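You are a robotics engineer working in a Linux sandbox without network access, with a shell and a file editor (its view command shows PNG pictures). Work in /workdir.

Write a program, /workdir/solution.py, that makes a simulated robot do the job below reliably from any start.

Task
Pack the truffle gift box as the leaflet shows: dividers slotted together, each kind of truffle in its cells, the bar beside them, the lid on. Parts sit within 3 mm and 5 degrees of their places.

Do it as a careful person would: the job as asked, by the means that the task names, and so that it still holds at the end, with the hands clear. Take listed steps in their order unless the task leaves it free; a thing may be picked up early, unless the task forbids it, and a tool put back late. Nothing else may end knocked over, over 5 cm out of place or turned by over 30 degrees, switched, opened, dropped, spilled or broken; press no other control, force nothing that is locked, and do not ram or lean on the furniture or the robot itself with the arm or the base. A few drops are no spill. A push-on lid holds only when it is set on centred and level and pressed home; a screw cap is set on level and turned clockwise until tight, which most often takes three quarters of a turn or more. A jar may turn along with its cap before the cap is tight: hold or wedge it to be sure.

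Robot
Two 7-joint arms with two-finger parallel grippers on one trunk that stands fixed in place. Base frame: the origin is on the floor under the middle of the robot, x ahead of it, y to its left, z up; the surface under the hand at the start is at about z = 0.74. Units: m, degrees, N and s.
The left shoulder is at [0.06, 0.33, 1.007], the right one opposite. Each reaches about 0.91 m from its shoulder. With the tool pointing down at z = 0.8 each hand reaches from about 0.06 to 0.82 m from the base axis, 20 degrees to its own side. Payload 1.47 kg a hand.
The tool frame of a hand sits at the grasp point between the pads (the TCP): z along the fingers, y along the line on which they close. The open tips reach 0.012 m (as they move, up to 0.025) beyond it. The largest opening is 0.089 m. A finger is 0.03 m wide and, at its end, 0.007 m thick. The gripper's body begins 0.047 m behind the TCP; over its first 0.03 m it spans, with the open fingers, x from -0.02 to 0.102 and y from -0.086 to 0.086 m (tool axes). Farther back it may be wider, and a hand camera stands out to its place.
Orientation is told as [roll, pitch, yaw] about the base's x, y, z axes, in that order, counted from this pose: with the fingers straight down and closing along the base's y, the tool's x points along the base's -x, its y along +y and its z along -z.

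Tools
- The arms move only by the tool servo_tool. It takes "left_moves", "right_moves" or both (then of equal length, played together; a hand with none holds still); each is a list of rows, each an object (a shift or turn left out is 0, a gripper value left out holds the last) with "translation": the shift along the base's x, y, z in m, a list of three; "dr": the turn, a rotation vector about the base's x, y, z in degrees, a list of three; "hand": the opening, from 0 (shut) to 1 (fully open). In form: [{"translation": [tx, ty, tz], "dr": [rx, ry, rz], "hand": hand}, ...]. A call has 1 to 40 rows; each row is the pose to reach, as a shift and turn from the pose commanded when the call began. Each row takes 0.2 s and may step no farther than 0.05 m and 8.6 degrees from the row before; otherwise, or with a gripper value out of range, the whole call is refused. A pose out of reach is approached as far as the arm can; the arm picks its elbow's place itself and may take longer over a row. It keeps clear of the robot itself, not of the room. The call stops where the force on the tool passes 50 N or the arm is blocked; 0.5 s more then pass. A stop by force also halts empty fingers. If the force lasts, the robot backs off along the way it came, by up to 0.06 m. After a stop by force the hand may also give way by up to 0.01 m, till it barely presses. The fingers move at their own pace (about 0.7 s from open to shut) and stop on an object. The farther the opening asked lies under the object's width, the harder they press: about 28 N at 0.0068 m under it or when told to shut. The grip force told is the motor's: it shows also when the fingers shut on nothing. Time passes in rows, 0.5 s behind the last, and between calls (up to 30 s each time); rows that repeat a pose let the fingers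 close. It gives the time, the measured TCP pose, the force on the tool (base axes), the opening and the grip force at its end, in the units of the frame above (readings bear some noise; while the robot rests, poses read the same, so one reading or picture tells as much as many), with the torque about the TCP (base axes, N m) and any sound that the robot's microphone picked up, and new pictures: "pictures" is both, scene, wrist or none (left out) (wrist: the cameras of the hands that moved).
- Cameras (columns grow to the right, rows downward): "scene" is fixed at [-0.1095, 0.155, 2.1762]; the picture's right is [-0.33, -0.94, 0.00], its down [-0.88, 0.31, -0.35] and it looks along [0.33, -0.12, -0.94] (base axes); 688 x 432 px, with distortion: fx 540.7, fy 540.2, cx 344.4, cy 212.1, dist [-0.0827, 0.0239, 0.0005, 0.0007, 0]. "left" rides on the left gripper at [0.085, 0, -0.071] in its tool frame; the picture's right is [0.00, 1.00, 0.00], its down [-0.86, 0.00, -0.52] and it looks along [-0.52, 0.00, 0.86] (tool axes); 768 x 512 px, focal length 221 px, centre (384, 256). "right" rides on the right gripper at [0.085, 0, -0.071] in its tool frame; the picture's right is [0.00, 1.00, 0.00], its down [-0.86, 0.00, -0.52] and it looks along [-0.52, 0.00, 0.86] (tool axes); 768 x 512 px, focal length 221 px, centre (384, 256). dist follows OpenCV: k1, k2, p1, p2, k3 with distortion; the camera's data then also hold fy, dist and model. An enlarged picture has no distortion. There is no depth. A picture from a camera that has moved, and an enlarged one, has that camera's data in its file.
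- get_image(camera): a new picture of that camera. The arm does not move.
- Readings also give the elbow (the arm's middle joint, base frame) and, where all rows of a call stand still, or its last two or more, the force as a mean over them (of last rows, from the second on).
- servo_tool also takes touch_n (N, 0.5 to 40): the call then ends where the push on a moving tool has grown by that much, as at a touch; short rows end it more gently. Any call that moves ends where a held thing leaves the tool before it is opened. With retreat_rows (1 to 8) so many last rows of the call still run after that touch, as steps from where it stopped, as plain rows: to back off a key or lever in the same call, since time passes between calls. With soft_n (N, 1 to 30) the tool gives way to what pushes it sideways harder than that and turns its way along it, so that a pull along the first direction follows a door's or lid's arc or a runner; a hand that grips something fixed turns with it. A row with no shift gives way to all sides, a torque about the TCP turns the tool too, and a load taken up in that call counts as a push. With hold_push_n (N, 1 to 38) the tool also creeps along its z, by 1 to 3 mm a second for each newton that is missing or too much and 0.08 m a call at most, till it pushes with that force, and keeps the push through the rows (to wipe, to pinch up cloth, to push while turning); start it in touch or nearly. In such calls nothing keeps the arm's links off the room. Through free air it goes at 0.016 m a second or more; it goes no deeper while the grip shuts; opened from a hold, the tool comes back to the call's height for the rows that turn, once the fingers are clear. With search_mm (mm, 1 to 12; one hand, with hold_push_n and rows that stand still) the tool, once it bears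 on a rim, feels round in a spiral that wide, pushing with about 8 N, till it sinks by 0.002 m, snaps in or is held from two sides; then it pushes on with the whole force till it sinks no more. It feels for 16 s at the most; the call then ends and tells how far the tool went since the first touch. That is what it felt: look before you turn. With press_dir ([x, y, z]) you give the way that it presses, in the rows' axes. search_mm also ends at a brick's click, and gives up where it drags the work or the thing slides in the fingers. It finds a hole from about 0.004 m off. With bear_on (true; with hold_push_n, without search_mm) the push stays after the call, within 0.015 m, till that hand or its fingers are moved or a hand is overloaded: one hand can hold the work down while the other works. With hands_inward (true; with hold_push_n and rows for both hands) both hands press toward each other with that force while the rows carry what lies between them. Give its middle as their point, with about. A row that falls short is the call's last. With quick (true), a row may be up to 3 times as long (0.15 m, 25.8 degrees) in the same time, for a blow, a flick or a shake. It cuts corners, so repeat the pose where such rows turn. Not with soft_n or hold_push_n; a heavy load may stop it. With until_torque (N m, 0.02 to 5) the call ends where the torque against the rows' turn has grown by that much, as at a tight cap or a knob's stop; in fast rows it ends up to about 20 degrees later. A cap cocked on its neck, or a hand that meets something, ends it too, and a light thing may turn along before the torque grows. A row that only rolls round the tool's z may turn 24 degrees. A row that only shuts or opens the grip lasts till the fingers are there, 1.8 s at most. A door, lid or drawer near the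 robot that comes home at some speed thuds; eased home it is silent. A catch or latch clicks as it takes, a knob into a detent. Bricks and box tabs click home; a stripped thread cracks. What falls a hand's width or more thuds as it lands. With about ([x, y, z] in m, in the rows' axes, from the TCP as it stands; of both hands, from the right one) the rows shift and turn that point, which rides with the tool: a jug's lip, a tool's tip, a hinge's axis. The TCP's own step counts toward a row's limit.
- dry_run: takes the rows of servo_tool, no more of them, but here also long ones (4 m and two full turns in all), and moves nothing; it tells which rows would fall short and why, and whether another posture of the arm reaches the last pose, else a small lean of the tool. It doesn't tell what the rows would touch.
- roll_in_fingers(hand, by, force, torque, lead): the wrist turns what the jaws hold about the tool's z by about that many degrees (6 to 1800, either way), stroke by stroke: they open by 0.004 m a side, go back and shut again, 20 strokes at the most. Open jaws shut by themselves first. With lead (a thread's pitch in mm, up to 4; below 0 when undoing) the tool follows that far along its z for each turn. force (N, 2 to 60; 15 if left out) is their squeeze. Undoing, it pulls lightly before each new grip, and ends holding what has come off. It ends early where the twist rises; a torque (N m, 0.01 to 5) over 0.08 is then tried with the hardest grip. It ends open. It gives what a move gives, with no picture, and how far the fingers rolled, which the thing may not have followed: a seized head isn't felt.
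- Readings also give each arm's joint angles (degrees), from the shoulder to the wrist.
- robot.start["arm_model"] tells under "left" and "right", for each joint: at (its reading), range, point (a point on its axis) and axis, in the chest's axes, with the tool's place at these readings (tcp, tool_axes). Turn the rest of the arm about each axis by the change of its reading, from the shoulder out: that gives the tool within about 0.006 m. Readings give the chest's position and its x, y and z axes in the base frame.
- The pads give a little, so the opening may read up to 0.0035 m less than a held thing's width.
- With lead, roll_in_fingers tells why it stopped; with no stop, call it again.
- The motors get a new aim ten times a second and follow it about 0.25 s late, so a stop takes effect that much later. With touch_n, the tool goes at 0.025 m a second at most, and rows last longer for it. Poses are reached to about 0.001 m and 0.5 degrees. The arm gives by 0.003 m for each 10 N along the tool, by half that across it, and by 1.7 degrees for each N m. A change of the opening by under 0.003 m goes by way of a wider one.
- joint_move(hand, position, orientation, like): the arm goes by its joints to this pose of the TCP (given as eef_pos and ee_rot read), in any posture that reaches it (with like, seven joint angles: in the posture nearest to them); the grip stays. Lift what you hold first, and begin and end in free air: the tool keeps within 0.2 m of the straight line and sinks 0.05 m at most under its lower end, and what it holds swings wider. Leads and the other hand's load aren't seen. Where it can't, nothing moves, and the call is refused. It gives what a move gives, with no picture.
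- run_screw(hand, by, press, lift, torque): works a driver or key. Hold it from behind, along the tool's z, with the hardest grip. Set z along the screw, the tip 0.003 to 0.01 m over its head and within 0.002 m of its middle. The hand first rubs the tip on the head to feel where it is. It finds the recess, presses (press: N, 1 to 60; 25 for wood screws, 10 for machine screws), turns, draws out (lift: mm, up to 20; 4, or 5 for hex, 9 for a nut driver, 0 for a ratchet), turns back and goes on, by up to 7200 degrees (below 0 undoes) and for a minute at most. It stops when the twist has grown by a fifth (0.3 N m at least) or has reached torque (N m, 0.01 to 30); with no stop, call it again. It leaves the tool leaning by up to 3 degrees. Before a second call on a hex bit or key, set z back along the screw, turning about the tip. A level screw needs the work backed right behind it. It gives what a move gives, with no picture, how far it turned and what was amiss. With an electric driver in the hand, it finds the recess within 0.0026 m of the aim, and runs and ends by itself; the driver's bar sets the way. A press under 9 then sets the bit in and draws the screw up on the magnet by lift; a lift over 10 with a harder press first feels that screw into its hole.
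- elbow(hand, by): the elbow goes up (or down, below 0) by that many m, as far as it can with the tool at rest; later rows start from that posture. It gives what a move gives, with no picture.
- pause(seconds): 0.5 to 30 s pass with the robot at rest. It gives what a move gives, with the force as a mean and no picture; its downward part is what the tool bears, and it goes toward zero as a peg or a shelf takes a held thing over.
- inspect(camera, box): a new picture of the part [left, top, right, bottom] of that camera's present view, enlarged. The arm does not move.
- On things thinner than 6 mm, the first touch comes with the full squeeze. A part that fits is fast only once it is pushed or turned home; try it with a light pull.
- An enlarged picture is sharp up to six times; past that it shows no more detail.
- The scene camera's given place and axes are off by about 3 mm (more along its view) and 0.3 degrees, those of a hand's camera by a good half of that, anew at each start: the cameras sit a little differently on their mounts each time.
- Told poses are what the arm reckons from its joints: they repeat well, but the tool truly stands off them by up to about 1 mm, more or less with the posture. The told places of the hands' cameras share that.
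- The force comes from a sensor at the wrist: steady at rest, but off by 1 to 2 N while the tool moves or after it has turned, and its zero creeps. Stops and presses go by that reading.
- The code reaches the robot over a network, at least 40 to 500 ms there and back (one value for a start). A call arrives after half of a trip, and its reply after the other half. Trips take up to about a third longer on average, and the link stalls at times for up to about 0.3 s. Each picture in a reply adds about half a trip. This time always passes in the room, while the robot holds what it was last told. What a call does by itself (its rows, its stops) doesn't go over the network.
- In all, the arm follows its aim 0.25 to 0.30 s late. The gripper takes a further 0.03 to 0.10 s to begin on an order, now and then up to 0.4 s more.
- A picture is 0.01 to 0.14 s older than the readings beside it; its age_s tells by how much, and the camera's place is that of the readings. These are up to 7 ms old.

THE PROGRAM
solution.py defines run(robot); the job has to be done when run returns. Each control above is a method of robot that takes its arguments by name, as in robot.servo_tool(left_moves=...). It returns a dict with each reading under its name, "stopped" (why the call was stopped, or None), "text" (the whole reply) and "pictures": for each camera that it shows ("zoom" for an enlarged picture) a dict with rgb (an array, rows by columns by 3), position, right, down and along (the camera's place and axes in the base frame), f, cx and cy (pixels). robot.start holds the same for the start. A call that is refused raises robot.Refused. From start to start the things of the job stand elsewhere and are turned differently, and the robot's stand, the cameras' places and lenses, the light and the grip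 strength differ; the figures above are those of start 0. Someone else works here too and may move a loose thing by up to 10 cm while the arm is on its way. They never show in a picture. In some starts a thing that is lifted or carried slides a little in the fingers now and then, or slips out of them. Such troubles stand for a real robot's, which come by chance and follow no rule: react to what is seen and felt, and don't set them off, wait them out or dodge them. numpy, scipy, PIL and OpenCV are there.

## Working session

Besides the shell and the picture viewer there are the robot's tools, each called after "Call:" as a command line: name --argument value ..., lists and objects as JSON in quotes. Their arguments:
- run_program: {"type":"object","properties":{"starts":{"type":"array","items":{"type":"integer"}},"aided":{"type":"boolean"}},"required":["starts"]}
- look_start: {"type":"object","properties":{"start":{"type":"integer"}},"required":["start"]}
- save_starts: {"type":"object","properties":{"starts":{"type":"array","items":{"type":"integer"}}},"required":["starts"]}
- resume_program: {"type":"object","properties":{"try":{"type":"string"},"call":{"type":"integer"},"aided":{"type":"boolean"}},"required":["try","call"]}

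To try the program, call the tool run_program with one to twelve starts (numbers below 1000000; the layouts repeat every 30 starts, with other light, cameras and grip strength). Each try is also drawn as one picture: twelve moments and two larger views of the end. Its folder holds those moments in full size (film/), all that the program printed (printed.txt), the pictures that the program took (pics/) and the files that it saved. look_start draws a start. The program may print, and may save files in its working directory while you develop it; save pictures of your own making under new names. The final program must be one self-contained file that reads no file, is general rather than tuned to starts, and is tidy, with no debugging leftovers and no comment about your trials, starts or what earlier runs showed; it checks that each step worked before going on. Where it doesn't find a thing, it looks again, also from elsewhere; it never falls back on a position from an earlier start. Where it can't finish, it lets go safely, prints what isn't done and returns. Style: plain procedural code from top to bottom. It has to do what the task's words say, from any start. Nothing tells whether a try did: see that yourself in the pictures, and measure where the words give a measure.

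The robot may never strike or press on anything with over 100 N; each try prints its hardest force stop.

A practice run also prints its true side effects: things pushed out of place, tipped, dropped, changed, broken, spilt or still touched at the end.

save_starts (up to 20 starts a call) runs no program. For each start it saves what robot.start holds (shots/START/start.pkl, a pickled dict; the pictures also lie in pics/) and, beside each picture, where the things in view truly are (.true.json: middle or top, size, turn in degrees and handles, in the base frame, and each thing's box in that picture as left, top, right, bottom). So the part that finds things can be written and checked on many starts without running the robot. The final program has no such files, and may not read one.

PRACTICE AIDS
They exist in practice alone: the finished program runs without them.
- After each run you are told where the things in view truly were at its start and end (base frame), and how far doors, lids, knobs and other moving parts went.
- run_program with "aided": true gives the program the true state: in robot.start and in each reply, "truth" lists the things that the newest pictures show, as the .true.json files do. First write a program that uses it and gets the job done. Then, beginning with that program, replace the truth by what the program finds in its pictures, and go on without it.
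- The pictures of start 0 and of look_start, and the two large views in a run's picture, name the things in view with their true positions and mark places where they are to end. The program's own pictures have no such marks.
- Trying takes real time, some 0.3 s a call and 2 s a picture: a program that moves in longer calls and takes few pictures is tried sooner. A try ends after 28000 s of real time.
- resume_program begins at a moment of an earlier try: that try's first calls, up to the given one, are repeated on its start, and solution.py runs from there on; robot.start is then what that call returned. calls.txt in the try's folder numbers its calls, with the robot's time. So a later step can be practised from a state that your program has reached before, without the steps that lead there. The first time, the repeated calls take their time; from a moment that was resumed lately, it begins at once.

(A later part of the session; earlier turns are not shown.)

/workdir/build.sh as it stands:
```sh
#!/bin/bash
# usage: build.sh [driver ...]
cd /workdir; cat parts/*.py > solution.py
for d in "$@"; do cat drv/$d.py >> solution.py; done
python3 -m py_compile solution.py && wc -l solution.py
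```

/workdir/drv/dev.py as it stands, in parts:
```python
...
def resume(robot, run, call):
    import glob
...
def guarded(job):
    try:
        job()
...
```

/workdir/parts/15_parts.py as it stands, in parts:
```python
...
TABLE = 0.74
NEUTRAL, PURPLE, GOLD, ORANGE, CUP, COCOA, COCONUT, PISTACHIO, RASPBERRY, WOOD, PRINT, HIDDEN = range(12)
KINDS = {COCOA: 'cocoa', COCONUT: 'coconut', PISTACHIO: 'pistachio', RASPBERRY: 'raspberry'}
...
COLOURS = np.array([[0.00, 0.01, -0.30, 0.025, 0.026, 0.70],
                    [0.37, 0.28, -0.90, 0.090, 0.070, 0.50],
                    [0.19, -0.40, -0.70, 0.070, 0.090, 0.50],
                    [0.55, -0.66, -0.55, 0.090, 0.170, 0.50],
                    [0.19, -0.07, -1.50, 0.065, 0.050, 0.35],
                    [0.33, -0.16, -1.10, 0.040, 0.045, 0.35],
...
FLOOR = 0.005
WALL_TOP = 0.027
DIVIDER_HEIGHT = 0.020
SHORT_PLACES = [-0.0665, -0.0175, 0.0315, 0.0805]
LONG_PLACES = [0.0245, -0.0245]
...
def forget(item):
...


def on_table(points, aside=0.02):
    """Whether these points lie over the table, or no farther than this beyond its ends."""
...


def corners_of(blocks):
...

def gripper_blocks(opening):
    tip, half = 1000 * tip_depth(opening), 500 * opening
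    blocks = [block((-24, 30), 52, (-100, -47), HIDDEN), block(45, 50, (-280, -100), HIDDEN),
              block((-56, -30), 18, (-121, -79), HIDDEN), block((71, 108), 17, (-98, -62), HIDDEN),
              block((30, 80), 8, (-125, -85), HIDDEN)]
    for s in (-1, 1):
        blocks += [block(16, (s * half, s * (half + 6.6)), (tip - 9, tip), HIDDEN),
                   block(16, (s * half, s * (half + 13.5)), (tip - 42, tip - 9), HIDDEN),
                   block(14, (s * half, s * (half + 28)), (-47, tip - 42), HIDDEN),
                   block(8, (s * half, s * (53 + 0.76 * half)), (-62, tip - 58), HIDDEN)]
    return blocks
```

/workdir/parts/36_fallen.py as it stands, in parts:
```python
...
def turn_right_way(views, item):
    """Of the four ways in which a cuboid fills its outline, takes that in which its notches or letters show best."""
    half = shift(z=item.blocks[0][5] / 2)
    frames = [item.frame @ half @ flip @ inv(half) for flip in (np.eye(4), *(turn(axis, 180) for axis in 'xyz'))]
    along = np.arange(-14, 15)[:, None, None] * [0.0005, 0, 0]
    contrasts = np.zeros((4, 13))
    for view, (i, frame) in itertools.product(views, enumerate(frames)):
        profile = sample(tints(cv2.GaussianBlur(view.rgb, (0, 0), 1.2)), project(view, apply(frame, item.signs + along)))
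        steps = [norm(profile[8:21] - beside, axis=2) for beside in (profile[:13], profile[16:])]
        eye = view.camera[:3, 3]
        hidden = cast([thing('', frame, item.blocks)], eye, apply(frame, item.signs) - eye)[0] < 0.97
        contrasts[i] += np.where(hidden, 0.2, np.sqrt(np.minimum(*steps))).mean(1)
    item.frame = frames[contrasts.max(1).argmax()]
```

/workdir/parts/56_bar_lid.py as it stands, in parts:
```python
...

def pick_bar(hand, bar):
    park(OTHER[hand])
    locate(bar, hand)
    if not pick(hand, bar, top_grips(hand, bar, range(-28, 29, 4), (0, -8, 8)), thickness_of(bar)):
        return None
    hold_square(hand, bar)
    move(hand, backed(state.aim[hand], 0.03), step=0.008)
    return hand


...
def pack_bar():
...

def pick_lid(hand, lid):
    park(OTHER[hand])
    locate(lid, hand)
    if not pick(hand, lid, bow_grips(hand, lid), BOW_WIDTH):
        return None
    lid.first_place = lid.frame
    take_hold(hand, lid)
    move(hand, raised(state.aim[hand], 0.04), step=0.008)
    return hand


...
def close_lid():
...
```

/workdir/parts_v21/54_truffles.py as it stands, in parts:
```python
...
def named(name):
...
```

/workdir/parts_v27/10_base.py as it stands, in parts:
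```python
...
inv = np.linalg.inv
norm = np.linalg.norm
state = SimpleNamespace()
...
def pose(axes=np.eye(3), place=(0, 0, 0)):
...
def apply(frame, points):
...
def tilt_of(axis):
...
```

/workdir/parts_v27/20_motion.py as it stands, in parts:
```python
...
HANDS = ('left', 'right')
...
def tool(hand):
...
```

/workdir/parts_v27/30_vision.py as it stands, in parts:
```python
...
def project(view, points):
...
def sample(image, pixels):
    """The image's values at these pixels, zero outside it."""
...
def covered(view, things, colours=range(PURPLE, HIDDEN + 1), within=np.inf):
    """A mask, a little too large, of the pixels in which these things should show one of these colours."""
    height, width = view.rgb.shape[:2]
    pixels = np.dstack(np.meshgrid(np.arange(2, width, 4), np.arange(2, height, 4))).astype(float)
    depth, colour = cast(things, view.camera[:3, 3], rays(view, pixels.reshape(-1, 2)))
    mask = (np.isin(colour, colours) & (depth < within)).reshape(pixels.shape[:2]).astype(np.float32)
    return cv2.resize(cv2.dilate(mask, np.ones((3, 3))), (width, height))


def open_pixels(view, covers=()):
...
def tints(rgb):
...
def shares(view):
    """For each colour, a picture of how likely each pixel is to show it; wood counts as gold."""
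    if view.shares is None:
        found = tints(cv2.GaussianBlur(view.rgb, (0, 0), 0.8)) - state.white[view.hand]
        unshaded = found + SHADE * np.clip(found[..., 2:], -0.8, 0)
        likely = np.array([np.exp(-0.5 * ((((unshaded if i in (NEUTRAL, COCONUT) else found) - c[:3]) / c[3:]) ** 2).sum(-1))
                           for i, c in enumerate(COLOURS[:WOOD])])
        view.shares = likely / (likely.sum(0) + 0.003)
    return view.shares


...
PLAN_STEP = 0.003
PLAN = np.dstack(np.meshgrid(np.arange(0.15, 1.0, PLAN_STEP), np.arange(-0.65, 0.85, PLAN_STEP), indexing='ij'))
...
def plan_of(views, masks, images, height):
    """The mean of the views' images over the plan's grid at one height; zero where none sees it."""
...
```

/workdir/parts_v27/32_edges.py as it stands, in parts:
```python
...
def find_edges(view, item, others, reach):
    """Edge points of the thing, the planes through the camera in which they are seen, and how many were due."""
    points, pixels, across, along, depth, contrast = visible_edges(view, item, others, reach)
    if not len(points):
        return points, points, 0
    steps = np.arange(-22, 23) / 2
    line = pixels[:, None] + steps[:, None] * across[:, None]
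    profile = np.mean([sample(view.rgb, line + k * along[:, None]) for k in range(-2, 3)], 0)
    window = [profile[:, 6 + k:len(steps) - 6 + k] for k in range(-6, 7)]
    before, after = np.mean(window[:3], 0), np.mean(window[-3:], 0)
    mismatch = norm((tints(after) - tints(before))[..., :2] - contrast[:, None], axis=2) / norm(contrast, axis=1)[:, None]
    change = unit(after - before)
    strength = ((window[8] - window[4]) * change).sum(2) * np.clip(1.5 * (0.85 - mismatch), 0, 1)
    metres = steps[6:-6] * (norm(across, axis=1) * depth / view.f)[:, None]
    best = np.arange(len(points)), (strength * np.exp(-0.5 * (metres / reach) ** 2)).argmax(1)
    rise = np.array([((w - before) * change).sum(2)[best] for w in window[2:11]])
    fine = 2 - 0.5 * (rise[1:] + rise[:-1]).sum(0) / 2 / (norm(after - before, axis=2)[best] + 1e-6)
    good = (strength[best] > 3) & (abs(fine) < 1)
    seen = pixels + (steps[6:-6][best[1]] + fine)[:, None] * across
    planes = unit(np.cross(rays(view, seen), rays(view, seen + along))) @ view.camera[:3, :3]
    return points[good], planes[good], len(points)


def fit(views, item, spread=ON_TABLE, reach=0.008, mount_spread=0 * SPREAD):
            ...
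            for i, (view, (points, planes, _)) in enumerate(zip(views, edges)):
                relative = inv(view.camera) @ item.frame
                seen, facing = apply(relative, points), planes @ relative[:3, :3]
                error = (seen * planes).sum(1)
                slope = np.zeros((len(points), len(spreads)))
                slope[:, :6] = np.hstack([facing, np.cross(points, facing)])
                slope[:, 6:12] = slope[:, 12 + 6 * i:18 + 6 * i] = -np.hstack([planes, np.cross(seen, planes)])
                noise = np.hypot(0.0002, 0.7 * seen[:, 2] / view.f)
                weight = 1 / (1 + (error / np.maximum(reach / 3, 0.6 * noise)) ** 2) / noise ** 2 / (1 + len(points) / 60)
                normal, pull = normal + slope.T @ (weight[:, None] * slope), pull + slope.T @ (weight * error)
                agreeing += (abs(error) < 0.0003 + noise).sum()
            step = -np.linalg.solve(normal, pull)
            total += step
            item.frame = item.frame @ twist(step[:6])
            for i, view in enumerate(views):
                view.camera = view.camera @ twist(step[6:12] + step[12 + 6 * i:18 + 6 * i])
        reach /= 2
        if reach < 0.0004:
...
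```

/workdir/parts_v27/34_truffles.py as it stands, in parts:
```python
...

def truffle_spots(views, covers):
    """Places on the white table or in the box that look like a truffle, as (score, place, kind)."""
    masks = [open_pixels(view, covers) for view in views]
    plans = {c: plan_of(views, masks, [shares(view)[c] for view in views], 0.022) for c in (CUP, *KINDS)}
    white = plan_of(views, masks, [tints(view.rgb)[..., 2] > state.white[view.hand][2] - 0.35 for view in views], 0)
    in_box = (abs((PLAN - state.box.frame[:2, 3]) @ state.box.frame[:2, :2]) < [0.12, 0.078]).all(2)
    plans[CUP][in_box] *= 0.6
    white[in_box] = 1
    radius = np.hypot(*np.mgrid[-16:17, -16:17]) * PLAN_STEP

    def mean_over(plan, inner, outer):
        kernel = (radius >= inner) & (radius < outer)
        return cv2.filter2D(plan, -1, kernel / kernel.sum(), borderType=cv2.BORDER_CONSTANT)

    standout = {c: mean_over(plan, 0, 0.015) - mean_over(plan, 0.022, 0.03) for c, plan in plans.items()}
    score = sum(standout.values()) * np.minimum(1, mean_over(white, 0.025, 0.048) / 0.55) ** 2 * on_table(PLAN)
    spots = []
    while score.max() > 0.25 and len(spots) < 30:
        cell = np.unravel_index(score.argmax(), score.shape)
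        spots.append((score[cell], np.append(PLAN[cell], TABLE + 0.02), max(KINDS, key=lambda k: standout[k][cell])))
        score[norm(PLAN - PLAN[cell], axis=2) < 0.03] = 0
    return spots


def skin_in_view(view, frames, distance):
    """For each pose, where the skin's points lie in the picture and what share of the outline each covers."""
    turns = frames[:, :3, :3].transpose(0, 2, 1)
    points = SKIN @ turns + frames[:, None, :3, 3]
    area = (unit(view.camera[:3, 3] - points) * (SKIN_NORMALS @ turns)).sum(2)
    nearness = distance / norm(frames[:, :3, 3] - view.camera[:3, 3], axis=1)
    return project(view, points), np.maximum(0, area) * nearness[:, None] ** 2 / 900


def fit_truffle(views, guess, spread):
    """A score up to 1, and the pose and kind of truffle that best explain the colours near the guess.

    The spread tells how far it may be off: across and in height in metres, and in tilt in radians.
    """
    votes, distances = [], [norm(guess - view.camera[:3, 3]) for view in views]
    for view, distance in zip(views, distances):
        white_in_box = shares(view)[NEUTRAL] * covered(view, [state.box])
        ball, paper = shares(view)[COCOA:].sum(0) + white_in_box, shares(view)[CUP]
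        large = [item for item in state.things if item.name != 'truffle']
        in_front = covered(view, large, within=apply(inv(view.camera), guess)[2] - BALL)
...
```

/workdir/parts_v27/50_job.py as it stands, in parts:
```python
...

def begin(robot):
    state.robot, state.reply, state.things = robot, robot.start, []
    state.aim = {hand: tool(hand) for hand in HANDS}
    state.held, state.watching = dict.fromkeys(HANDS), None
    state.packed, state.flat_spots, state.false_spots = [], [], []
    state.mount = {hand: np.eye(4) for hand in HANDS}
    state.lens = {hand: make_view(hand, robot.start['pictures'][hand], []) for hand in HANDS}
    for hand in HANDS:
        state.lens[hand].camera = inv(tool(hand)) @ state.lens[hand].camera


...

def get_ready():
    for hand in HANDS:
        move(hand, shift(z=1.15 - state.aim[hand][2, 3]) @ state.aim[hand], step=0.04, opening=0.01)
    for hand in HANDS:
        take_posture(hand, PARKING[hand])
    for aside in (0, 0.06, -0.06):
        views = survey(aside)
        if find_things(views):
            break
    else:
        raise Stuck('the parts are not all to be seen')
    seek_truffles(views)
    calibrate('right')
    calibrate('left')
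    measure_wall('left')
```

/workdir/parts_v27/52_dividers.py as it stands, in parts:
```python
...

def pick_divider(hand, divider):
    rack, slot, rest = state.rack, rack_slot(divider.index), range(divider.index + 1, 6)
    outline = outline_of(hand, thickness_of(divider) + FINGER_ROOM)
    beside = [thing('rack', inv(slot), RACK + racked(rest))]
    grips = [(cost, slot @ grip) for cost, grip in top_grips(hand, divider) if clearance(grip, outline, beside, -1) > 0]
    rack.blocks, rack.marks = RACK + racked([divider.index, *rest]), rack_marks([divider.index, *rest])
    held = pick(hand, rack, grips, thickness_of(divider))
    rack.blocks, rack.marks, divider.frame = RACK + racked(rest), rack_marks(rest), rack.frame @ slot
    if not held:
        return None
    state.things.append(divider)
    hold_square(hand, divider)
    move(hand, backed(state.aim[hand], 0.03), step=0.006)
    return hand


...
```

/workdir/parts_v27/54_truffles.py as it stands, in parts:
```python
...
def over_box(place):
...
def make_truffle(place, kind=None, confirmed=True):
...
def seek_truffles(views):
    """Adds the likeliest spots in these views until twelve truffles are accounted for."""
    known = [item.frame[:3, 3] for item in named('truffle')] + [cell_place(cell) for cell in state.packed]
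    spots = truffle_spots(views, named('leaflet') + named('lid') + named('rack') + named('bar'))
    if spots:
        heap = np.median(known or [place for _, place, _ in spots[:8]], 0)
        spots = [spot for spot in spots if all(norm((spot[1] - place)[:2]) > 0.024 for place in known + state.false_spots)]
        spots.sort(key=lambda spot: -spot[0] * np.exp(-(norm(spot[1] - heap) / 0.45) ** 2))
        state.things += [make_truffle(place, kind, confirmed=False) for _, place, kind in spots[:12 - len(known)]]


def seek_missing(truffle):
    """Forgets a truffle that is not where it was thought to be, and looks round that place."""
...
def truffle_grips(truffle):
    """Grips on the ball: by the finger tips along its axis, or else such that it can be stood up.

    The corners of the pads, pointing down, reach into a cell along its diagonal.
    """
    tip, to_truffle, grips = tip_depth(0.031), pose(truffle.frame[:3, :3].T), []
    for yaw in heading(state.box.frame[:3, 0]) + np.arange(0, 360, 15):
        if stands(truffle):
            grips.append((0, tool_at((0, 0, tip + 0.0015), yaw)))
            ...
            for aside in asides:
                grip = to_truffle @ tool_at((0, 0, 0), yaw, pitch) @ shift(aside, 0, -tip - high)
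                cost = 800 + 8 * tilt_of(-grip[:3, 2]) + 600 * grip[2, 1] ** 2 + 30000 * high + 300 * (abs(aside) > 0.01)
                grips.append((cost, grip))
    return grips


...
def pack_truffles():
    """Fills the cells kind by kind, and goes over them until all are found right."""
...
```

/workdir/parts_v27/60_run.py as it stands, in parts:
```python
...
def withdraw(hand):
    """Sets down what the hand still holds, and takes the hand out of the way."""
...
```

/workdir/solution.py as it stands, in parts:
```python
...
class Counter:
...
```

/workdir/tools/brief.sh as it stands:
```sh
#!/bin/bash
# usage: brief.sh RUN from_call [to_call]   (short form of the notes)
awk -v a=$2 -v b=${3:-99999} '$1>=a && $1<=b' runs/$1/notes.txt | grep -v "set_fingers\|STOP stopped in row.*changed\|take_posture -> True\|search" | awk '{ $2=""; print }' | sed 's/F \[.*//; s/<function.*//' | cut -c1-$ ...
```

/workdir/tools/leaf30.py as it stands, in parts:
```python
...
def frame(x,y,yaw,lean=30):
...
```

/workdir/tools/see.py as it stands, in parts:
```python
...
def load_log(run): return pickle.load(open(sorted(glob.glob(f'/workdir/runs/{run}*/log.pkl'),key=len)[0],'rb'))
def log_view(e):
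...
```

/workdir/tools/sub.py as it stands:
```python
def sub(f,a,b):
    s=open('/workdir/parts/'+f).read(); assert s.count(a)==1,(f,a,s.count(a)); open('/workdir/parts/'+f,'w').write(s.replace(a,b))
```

View /workdir/view/a.png

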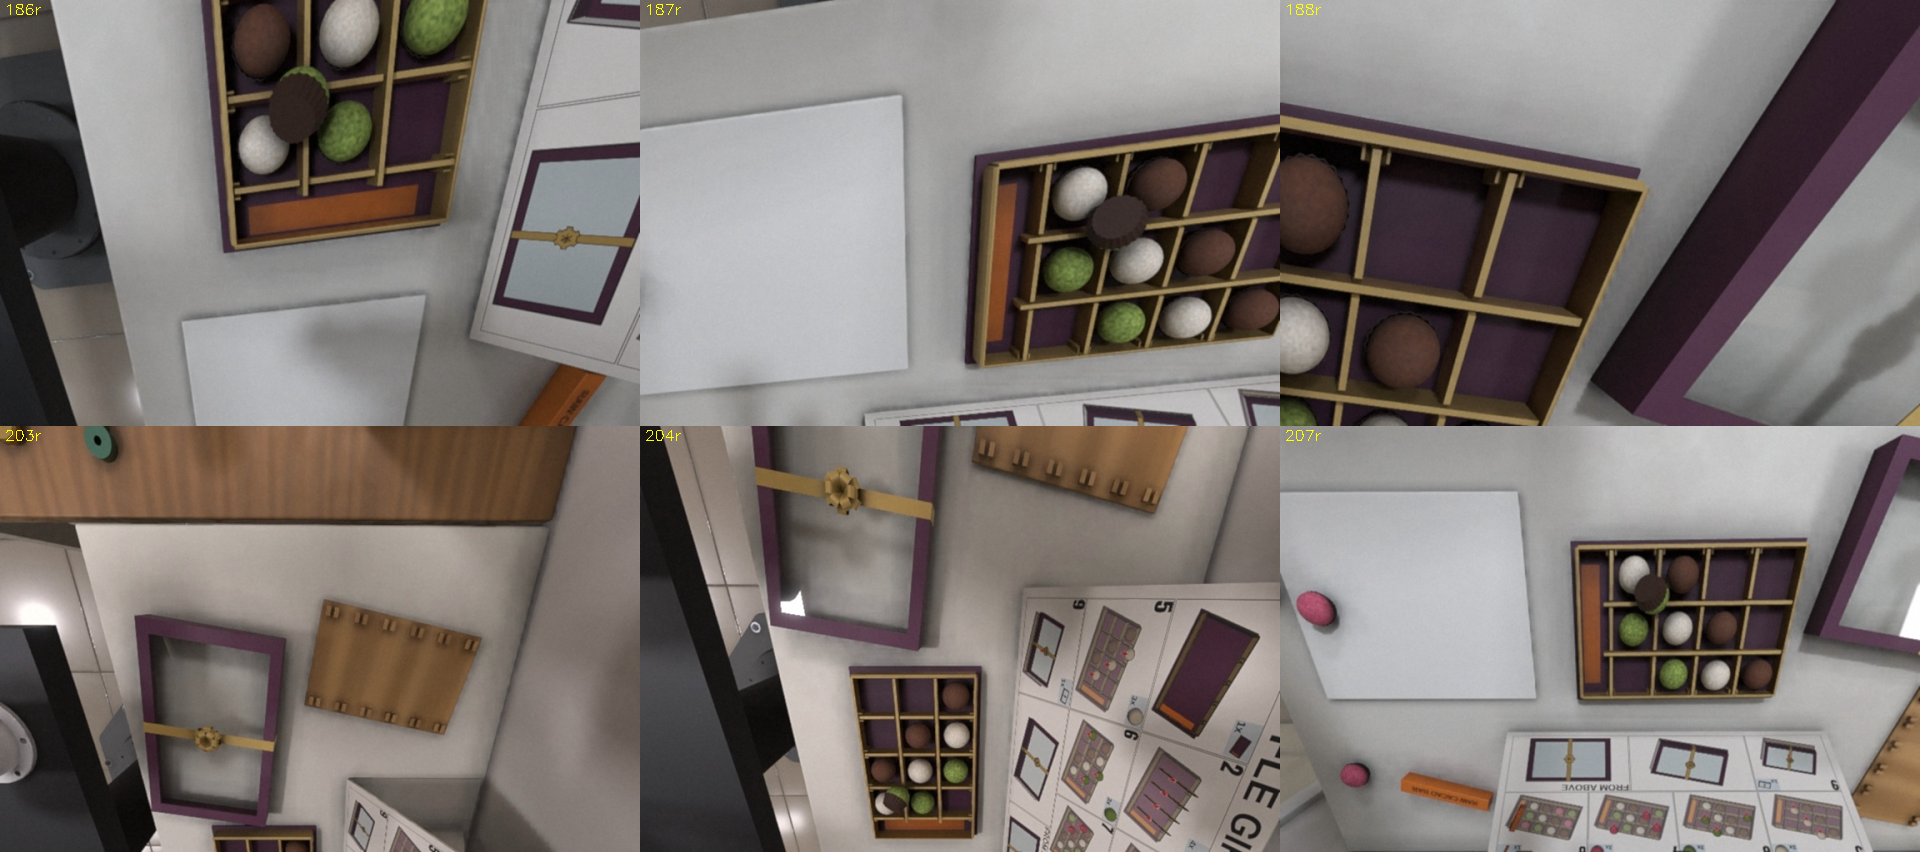

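```bash
cd /workdir && python3 - <<'E'
exec(open('tools/sub.py').read())
s=open('parts/34_truffles.py').read()
a=s.index('def truffle_spots'); b=s.index('def skin_in_view')
s=s[:a]+'''def mean_over(plan, inner, outer):
    """The mean of a plan over a ring round each of its points."""
    radius = np.hypot(*np.mgrid[-16:17, -16:17]) * PLAN_STEP
    kernel = (radius >= inner) & (radius < outer)
    return cv2.filter2D(plan, -1, kernel / kernel.sum(), borderType=cv2.BORDER_CONSTANT)


def truffle_spots(views, known):
    """New places that look like a truffle, as (score, place, kind): on the table, in the box or on top of its dividers."""
    masks = [open_pixels(view, named('leaflet') + named('lid') + named('rack') + named('bar')) for view in views]
    plans = {c: plan_of(views, masks, [shares(view)[c] for view in views], 0.022) for c in (GOLD, CUP, *KINDS)}
    white = plan_of(views, masks, [tints(view.rgb)[..., 2] > state.white[view.hand][2] - 0.35 for view in views], 0)
    x, y = np.moveaxis((PLAN - state.box.frame[:2, 3]) @ state.box.frame[:2, :2], -1, 0)
    in_box = (abs(x) < 0.12) & (abs(y) < 0.078)
    on_divider = in_box & (np.minimum(abs(x[..., None] - SHORT_PLACES).min(2), abs(abs(y) - LONG_PLACES[0])) < 0.004)
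    hiding = mean_over(sum(plans[c] for c in (CUP, *KINDS)) - 4 * plans[GOLD], 0, 0.012) * on_divider * bool(state.packed)
    plans[CUP][in_box] *= 0.6
    white[in_box] = 1
    standout = {c: mean_over(plans[c], 0, 0.015) - mean_over(plans[c], 0.022, 0.03) for c in (CUP, *KINDS)}
    score = sum(standout.values()) * np.minimum(1, mean_over(white, 0.025, 0.048) / 0.55) ** 2 * on_table(PLAN)
    score = np.maximum(score, hiding)
    for place in known:
        score[norm(PLAN - place[:2], axis=2) < 0.024] = 0
    spots = []
    while score.max() > 0.25 and len(spots) < 30:
        cell = np.unravel_index(score.argmax(), score.shape)
        height = 0.038 if on_divider[cell] else 0.02
        spots.append((score[cell], np.append(PLAN[cell], TABLE + height), max(KINDS, key=lambda k: standout[k][cell])))
        score[norm(PLAN - PLAN[cell], axis=2) < 0.03] = 0
    return spots


'''+s[b:]
open('parts/34_truffles.py','w').write(s)
sub('54_truffles.py', """    spots = truffle_spots(views, named('leaflet') + named('lid') + named('rack') + named('bar'))
""", """    spots = truffle_spots(views, known + state.false_spots)
""")
sub('54_truffles.py', """        spots = [spot for spot in spots if all(norm((spot[1] - place)[:2]) > 0.024 for place in known + state.false_spots)]
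""", "")
E
cat > tools/spots.py <<'E'
# usage: spots.py RUN... : replays the wide views after seek_missing / survey and lists new spots over the box
exec(open('tools/see.py').read().split("if __name__")[0])
import re
for d in [x for p in sys.argv[1:] for x in sorted(glob.glob(f'runs/{p}*/notes.txt'))]:
    run=d.split('/')[1]; L=load_log(run)
    for line in open(d):
        if 'seek_missing' not in line: continue
        call=int(line.split()[0]); idx=[i for i,e in enumerate(L) if e['call']>call][:2]
        if len(idx)<2: continue
        V=[log_view(L[i]) for i in idx]; state.box=named('box')[0]
        cells=[b for b in state.box.blocks if b[6]==HIDDEN and b[5]>0.03]
        state.packed=cells
        known=[apply(state.box.frame,corners_of([b]).mean(0)) for b in cells]
        S=truffle_spots(V,known)
        T=[t for i in idx for t in (L[i]['truth'] or []) if 'truffle' in t['name']]
        def tr(p):
            if not T: return '?'
            t=min(T,key=lambda t:norm(t['centre'][:2]-p[:2])); return '%.0f'%(1000*norm(t['centre'][:2]-p[:2]))
        print(run[1:],call,len(cells),[(round(float(s),2),(1000*apply(inv(state.box.frame),p)).round().astype(int).tolist(),tr(p)) for s,p,k in S if over_box(p)])
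E
python3 tools/spots.py 040 039 038
```

```text
40_start62 508 8 [(0.29, [107, -43, 20], '51')]
40_start63 419 7 []
40_start66 202 0 []
40_start66 263 1 []
40_start66 598 11 []
40_start67 258 2 [(0.93, [96, -47, 20], '2')]
40_start69 493 8 []
40_start71 271 1 [(0.89, [-38, 3, 21], '2')]
40_start71 369 4 []
40_start71 392 4 []
40_start71 418 4 []
40_start71 548 5 []
40_start73 491 10 []
40_start73 550 11 []
40_start75 246 0 [(0.73, [-1, 6, 21], '3')]
40_start75 433 2 [(0.91, [8, -48, 20], '3')]
40_start75 497 4 []
40_start75 559 5 [(0.71, [49, -45, 19], '3')]
40_start75 699 6 []
40_start75 775 8 []
40_start75 864 8 [(0.98, [34, -30, 37], '4')]
40_start75 897 8 []
40_start75 910 8 []
40_start75 964 8 []
40_start75 1011 8 [(0.98, [53, -24, 38], '16')]
40_start75 1060 8 []
39_start11 359 5 [(0.76, [63, -50, 19], '1')]
39_start11 413 5 [(0.77, [53, -50, 20], '4')]
39_start11 557 8 []
39_start11 636 8 []
39_start11 665 8 []
39_start11 677 8 []
39_start11 746 8 []
39_start11 802 8 []
39_start14 327 3 []
39_start14 515 8 []
39_start14 652 11 []
39_start17 292 2 []
39_start24 492 10 [(0.87, [97, 22, 38], '50')]
39_start24 579 11 []
39_start3 229 1 [(0.81, [-40, -3, 20], '4')]
39_start3 302 2 []
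39_start3 331 2 []
39_start3 535 6 []
39_start3 749 9 []
39_start3 806 10 []
38_start14 329 0 [(0.86, [-94, 41, 20], '1')]
38_start14 428 2 []
38_start14 504 3 []
38_start19 229 1 [(0.8, [-45, 0, 20], '1')]
38_start19 257 1 [(0.77, [-51, -2, 20], '2')]
38_start27 322 1 [(0.85, [96, -40, 20], '1')]
38_start27 457 4 []
38_start27 486 4 [(0.79, [7, 2, 19], '1')]
38_start27 594 8 []
38_start3 299 2 []
38_start3 323 2 []
38_start34 322 4 [(0.62, [50, 1, 20], '4')]
38_start34 429 5 []
38_start34 647 10 []
```

```bash
cd /workdir && python3 - <<'E'
exec(open('tools/sub.py').read())
sub('34_truffles.py', """    on_divider = in_box & (np.minimum(abs(x[..., None] - SHORT_PLACES).min(2), abs(abs(y) - LONG_PLACES[0])) < 0.004)
    hiding = mean_over(sum(plans[c] for c in (CUP, *KINDS)) - 4 * plans[GOLD], 0, 0.012) * on_divider * bool(state.packed)
""", """    to_divider = np.minimum(abs(x[..., None] - SHORT_PLACES).min(2), abs(y[..., None] - LONG_PLACES).min(2))
    on_divider = in_box & (to_divider < 0.004) & (x < SHORT_PLACES[-1] + 0.002) & bool(state.packed)
    hiding = mean_over(sum(plans[c] for c in (CUP, *KINDS)) - 4 * plans[GOLD], 0, 0.012) * on_divider
""")
E
ls runs/040_start75/state_* | tail -5; cat > drv/e15.py <<'E'
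def job(robot):
    resume(robot, '040_start75', 750)
    state.robot.n = 864; state.reply = robot.start; state.aim = {h: tool(h) for h in HANDS}
    for t in named('truffle'):
        if t.kind == PISTACHIO: forget(t)
    seek_missing(make_truffle((0.4144, -0.0652, 0.799)))
    pack_truffles(); pack_bar(); close_lid()
    for hand in HANDS: withdraw(hand)
    print('all in')
def run(robot): guarded(lambda: job(robot))
E
grep fill_cell runs/040_start75/notes.txt | tail -1
```

```text
runs/040_start75/state_690.pkl
runs/040_start75/state_728.pkl
runs/040_start75/state_755.pkl
runs/040_start75/state_86.pkl
runs/040_start75/state_96.pkl
 755 1138.5 > fill_cell (2,0)
```

```bash
cd /workdir && sed -i "s/'040_start75', 750/'040_start75', 755/" drv/e15.py && ./build.sh dev e15
```

```text
2083 solution.py
```

Call:
resume_program --try "040_start75" --call 864 --aided true

```text
start 75: the program ran to its end; ended at 1860 s after 358 calls; force stops 0; side effects: none; picture: runs/041_start75/film.png
truly, at the start (base frame, m): gift box middle [0.424, 0.073, 0.753], turned -90.0 degrees; short card divider middle [0.512, 0.435, 0.755], turned -102.0 degrees; short card divider middle [0.544, 0.428, 0.755], turned -102.0 degrees; short card divider middle [0.576, 0.421, 0.755], turned -102.0 degrees; short card divider middle [0.608, 0.414, 0.755], turned -102.0 degrees; long card divider middle [0.64, 0.406, 0.755], turned -102.0 degrees; long card divider middle [0.673, 0.399, 0.755], turned -102.0 degrees; cocoa truffle middle [0.341, -0.139, 0.762], turned -90.0 degrees; cocoa truffle middle [0.384, -0.089, 0.759], turned 87.0 degrees; cocoa truffle middle [0.514, -0.09, 0.759], turned 71.0 degrees; coconut truffle middle [0.341, -0.203, 0.762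], turned -90.0 degrees; coconut truffle middle [0.405, -0.203, 0.762], turned -90.0 degrees; coconut truffle middle [0.436, -0.157, 0.762], turned 0.0 degrees; pistachio truffle middle [0.341, -0.267, 0.762], turned -90.0 degrees; pistachio truffle middle [0.405, -0.267, 0.762], turned -90.0 degrees; pistachio truffle middle [0.524, -0.253, 0.756], turned 30.0 degrees
truly, at the end (base frame, m): gift box middle [0.426, 0.071, 0.753], turned -90.0 degrees; short card divider middle [0.426, 0.138, 0.755], turned -180.0 degrees; short card divider middle [0.426, 0.089, 0.755], turned -180.0 degrees; short card divider middle [0.427, 0.039, 0.755], turned -180.0 degrees; short card divider middle [0.427, -0.009, 0.755], turned -180.0 degrees; long card divider middle [0.451, 0.083, 0.755], turned -90.0 degrees; long card divider middle [0.402, 0.083, 0.755], turned -90.0 degrees; cocoa truffle middle [0.377, 0.065, 0.761], turned -47.0 degrees; cocoa truffle middle [0.475, 0.163, 0.761], turned 112.0 degrees; cocoa truffle middle [0.426, 0.113, 0.761], turned 135.0 degrees; coconut truffle middle [0.378, 0.015, 0.761], turned -75.0 degrees; coconut truffle middle [0.476, 0.114, 0.761], turned -61.0 degrees; coconut truffle middle [0.426, 0.064, 0.761], turned 15.0 degrees; pistachio truffle middle [0.474, 0.064, 0.761], turned -60.0 degrees; pistachio truffle middle [0.377, 0.163, 0.761], turned 55.0 degrees; pistachio truffle middle [0.427, 0.016, 0.761], turned 44.0 degrees
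all in
```

```bash
cd /workdir && tools/brief.sh 041_start75 864 960 | head -50; grep "!!" runs/041_start75/notes.txt | cut -c1-100
```

```text
864  !! > seek_missing truffle
870  > pack_truffles
870  > fill_cell (0,0)
873  fit box [2] 0.69 (-0.2 0.6 -0.4 | 0.1 0.0 0.0)
873  truffle [2] cocoa 0.68 [475.1 164.2 761.3] [ 0.7 1. -0.1] tilt 3
873  truffle [2] cocoa 0.68 [475. 164.1 761.3] [-0.1 -0.1 -0. ] tilt 0
873  look_into right (0, 0) cocoa [-0.9 0.6 -0.1] tilt 0
873  > fill_cell (1,1)
876  fit box [3] 0.85 (-0.7 0.6 -0.6 | -0.0 0.0 0.1)
876  truffle [3] cocoa 0.65 [426.7 114.9 760.9] [ 0.4 0.4 -0.1] tilt 5
876  truffle [3] cocoa 0.65 [426.4 114.6 760.8] [-0.3 -0.4 -0. ] tilt 0
876  look_into right (1, 1) cocoa [ 0. 0.2 -0.1] tilt 0
876  > fill_cell (2,2)
879  fit box [4] 0.80 (0.7 -0.6 1.1 | 0.2 -0.1 -0.0)
879  truffle [4] cocoa 0.63 [377.1 65.3 762. ] [ 0. 0.7 -0. ] tilt 45
879  truffle [4] cocoa 0.58 [377.2 65.6 762. ] [ 0.2 0.3 -0. ] tilt 0
879  look_into right (2, 2) cocoa [-1. 0.2 -0. ] tilt 0
879  > fill_cell (0,1)
882  fit box [5] 0.73 (-0.5 0.6 -2.1 | -0.3 0.2 0.1)
882  truffle [5] coconut 0.71 [475.8 116. 759.7] [0.4 1.3 0. ] tilt 5
882  truffle [5] coconut 0.71 [475.8 115.7 759.8] [ 0. -0.2 0.1] tilt 0
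882  look_into right (0, 1) coconut [-1.1 0.4 0.1] tilt 0
882  > fill_cell (1,2)
885  fit box [6] 0.72 (0.6 -0.1 2.2 | 0.1 -0.1 -0.0)
885  truffle [6] coconut 0.67 [426.1 65. 762.1] [-0.6 0.2 0. ] tilt 3
885  truffle [6] coconut 0.67 [426.1 65. 762.1] [ 0. -0.1 0. ] tilt 0
885  look_into right (1, 2) coconut [-0.2 -0.5 0. ] tilt 0
885  > fill_cell (2,3)
888  fit box [7] 0.87 (0.3 -0.6 0.5 | 0.2 -0.2 -0.0)
888  truffle [7] coconut 0.76 [377.1 16.5 762.8] [-0.2 1.3 0. ] tilt 76
888  look_into right (2, 3) coconut [-1.3 -0.2 0. ] tilt 76
894  truffle [8, 9] pistachio 0.81 [395.5 33.2 779.4] [-0.5 -3.8 1.4] tilt 137
896  approach -> (-4.7 -20.6 -9.4 | -40.3 81.6 96.9)
897  truffle [10] pistachio 0.84 [395.4 33.6 779.4] [-0. 0.5 0. ] tilt 136
897  truffle [10, 8, 9] pistachio 0.81 [395.5 33.4 779.7] [0. 0.2 0.3] tilt 137
899  lower -> 0.0006 
901  !! > stand_up right truffle
903  approach -> (518.4 -250.0 778.7 | 46.6 173.9 0.0)
905  lower -> -0.0000 
913  truffle [11, 12] coconut 0.72 [376.5 14.7 762.6] [-0.6 -1.8 -0.2] tilt 10
915  approach -> (1.5 1.5 28.7 | 151.0 63.1 -40.4)
916  truffle [13] coconut 0.40 [377.2 15.5 762.6] [ 0.7 0.8 -0. ] tilt 27
916  truffle [13, 11, 12] coconut 0.61 [376.3 14.5 762.3] [-0.2 -0.2 -0.3] tilt 24
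918  lower -> -0.0003 
922  lower -> -0.0002 
924  !! > stand_up right truffle
926  approach -> (408.9 -202.0 789.7 | 161.4 43.3 -42.7)
928  lower -> 0.0011 
936  truffle [14, 15] coconut 0.46 [ 406.2 -203. 762.9] [-1.4 -0.7 -0.4] tilt 8
938  approach -> (0.0 0.0 25.9 | 178.5 -22.9 0.0)
 864 1316.1 !! > seek_missing truffle
 901 1364.4 !! > stand_up right truffle
 924 1402.2 !! > stand_up right truffle
 976 1482.5 !! > stand_up right truffle
1006 1536.0 !!   STOP stopped in row 11 (right hand): the held thing left the tool
1007 1540.4 !! DROPPED truffle (392.4 -103.7 799.1 | -0.3 0.2 8.3)
1007 1540.4 !! > seek_missing truffle
```

View /workdir/runs/041_start75/film.png

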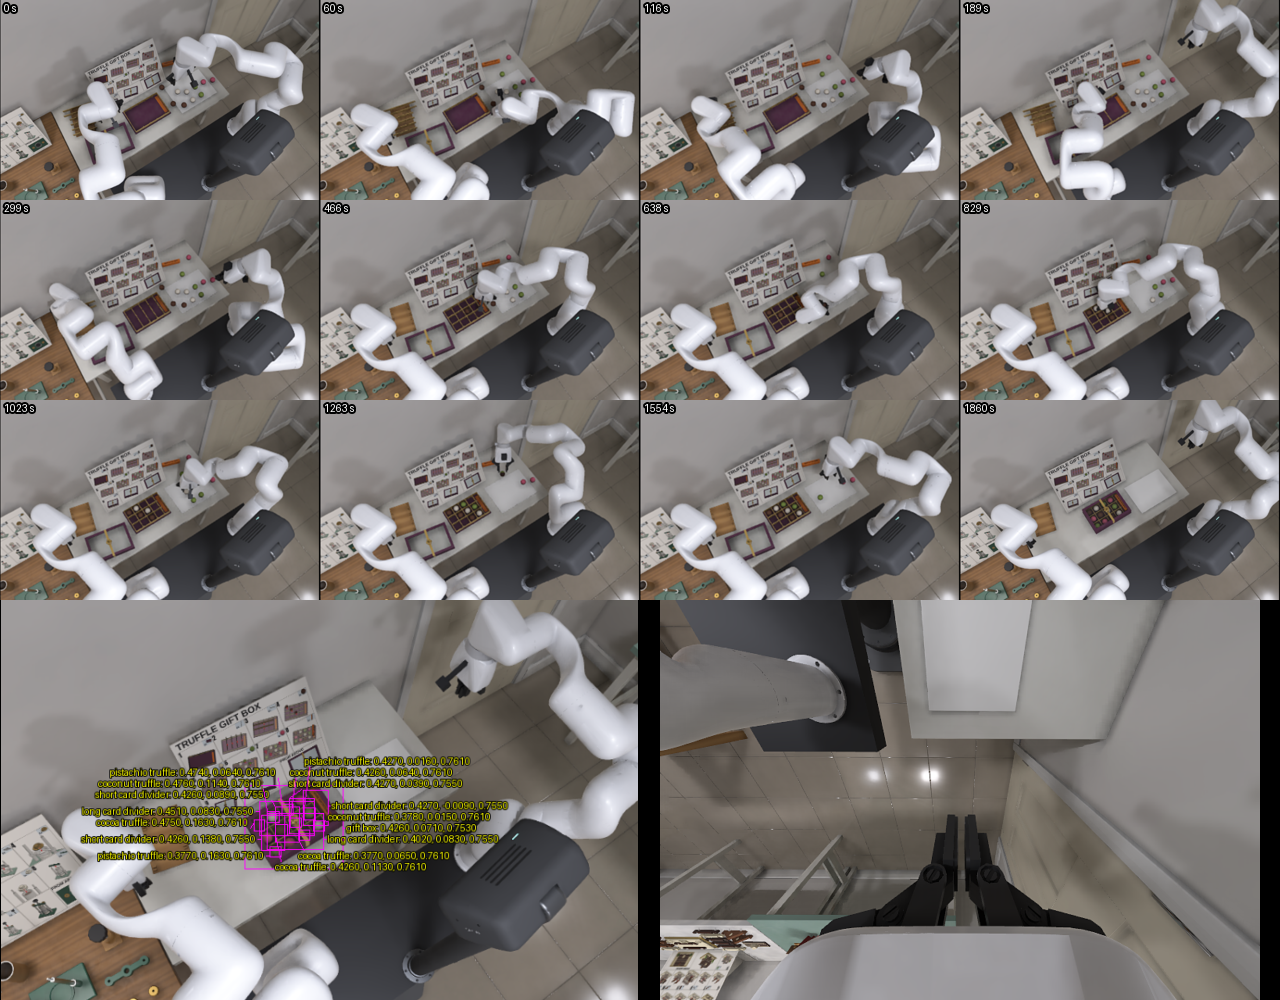

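```bash
cd /workdir && ./build.sh && awk 'length>120{print FILENAME": "FNR": "length}' parts/*.py; python3 - <<'E'
import ast,re,collections
s=open('/workdir/solution.py').read(); t=ast.parse(s)
names=[]
for n in t.body:
    if isinstance(n,(ast.FunctionDef,ast.ClassDef)): names.append(n.name)
    elif isinstance(n,ast.Assign):
        for x in ast.walk(n.targets[0]):
            if isinstance(x,ast.Name): names.append(x.id)
print('unused',[n for n in names if len(re.findall(r'\b'+n+r'\b',s))<2], 'dups',[n for n,c in collections.Counter(names).items() if c>1])
for f in t.body:
    if isinstance(f,ast.FunctionDef):
        st={x.id for x in ast.walk(f) if isinstance(x,ast.Name) and isinstance(x.ctx,ast.Store)}|{a.arg for a in f.args.args}
        ld={x.id for x in ast.walk(f) if isinstance(x,ast.Name) and isinstance(x.ctx,ast.Load)}
        if st-ld-{'_'}: print(f.name,'unused local',st-ld-{'_'})
        if st&set(names): print(f.name,'shadows',st&set(names))
print([f.name for f in t.body if isinstance(f,ast.FunctionDef) and not ast.get_docstring(f) and f.end_lineno-f.lineno>7])
E
grep -n "#" solution.py | grep -v "# -----"
```

```text
1946 solution.py
parts/30_vision.py: 78: 125
parts/32_edges.py: 54: 122
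parts/32_edges.py: 92: 122
parts/34_truffles.py: 34: 123
parts/36_fallen.py: 75: 121
parts/54_truffles.py: 74: 121
unused ['WALL_TOP', 'run'] dups []
covered shadows {'width'}
['gripper_blocks', 'begin', 'get_ready', 'pick_divider', 'pick_lid', 'run']
88:# Each colour as log(red/green), log(blue/green) and log brightness against white, then their spreads.
101:SHADE = np.float32([0.04, -0.075, 0])  # how white things warm as their log brightness falls by one
103:# The box's frame lies on the table under its middle, with x toward the orange strip.
117:# A truffle's frame lies in the middle of its ball, with z from the cup to the top.
623:# How far a pose may be off: three shifts in mm and three turns in degrees.
1354:# The wrist's angle, and the camera's place from the box.
```

```bash
cd /workdir && python3 - <<'E'
exec(open('tools/sub.py').read())
s=open('parts/10_base.py').read()
open('parts/10_base.py','w').write('''"""Packs the truffle gift box: short dividers, long dividers, truffles kind by kind, the bar, the lid.

Each part is modelled as a set of coloured cuboids. It is found roughly by its colours in the hand cameras' pictures,
and measured by fitting the model's edges to them. The same model keeps the hands clear of things. Every part is looked
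at once it has been set down; one that has been moved, has fallen or sits wrong is sought and handled again.
Lengths are in metres and angles in degrees, unless said otherwise; a frame is a 4 x 4 pose.
"""
'''+s)
sub('15_parts.py', "WALL_TOP = 0.027\n", "")
sub('30_vision.py', """        likely = np.array([np.exp(-0.5 * ((((unshaded if i in (NEUTRAL, COCONUT) else found) - c[:3]) / c[3:]) ** 2).sum(-1))
                           for i, c in enumerate(COLOURS[:WOOD])])
""", """        misfits = (((unshaded if i in (NEUTRAL, COCONUT) else found) - c[:3]) / c[3:]
                   for i, c in enumerate(COLOURS[:WOOD]))
        likely = np.array([np.exp(-0.5 * (misfit ** 2).sum(-1)) for misfit in misfits])
""")
sub('30_vision.py', """    height, width = view.rgb.shape[:2]
    pixels = np.dstack(np.meshgrid(np.arange(2, width, 4), np.arange(2, height, 4))).astype(float)
""", """    rows, columns = view.rgb.shape[:2]
    pixels = np.dstack(np.meshgrid(np.arange(2, columns, 4), np.arange(2, rows, 4))).astype(float)
""")
sub('30_vision.py', "np.ones((3, 3))), (width, height))", "np.ones((3, 3))), (columns, rows))")
sub('32_edges.py', """    mismatch = norm((tints(after) - tints(before))[..., :2] - contrast[:, None], axis=2) / norm(contrast, axis=1)[:, None]
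""", """    found = (tints(after) - tints(before))[..., :2]
    mismatch = norm(found - contrast[:, None], axis=2) / norm(contrast, axis=1)[:, None]
""")
sub('32_edges.py', """                weight = 1 / (1 + (error / np.maximum(reach / 3, 0.6 * noise)) ** 2) / noise ** 2 / (1 + len(points) / 60)
""", """                trust = 1 / (1 + (error / np.maximum(reach / 3, 0.6 * noise)) ** 2)
                weight = trust / noise ** 2 / (1 + len(points) / 60)
""")
sub('34_truffles.py', '"""New places that look like a truffle, as (score, place, kind): on the table, in the box or on top of its dividers."""',
    '"""New places that look like a truffle, as (score, place, kind): on the table, in the box or on its dividers."""')
sub('36_fallen.py', """        profile = sample(tints(cv2.GaussianBlur(view.rgb, (0, 0), 1.2)), project(view, apply(frame, item.signs + along)))
""", """        pixels = project(view, apply(frame, item.signs + along))
        profile = sample(tints(cv2.GaussianBlur(view.rgb, (0, 0), 1.2)), pixels)
""")
sub('54_truffles.py', """                cost = 800 + 8 * tilt_of(-grip[:3, 2]) + 600 * grip[2, 1] ** 2 + 30000 * high + 300 * (abs(aside) > 0.01)
                grips.append((cost, grip))
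""", """                cost = 800 + 8 * tilt_of(-grip[:3, 2]) + 600 * grip[2, 1] ** 2 + 30000 * high
                grips.append((cost + 300 * (abs(aside) > 0.01), grip))
""")
sub('15_parts.py', "def gripper_blocks(opening):\n", 'def gripper_blocks(opening):\n    """The gripper, its camera and its fingers, in the tool\'s frame."""\n')
sub('50_job.py', "def begin(robot):\n", 'def begin(robot):\n    """Sets up what the program keeps track of: the arms, the cameras and the things on the table."""\n')
sub('50_job.py', "def get_ready():\n", 'def get_ready():\n    """Raises the hands, finds the parts and calibrates the hand cameras."""\n')
sub('52_dividers.py', "def pick_divider(hand, divider):\n", 'def pick_divider(hand, divider):\n    """Draws a divider out of the rack; returns the hand, or None."""\n')
sub('56_bar_lid.py', "def pick_lid(hand, lid):\n", 'def pick_lid(hand, lid):\n    """Lifts the lid by its bow; returns the hand, or None."""\n')
sub('56_bar_lid.py', "def pick_bar(hand, bar):\n", 'def pick_bar(hand, bar):\n    """Lifts the bar by its top; returns the hand, or None."""\n')
E
awk 'length>120{print FILENAME": "FNR": "length}' parts/*.py; rm -rf parts_v28; cp -r parts parts_v28; ./build.sh dev
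```

```text
2089 solution.py
```

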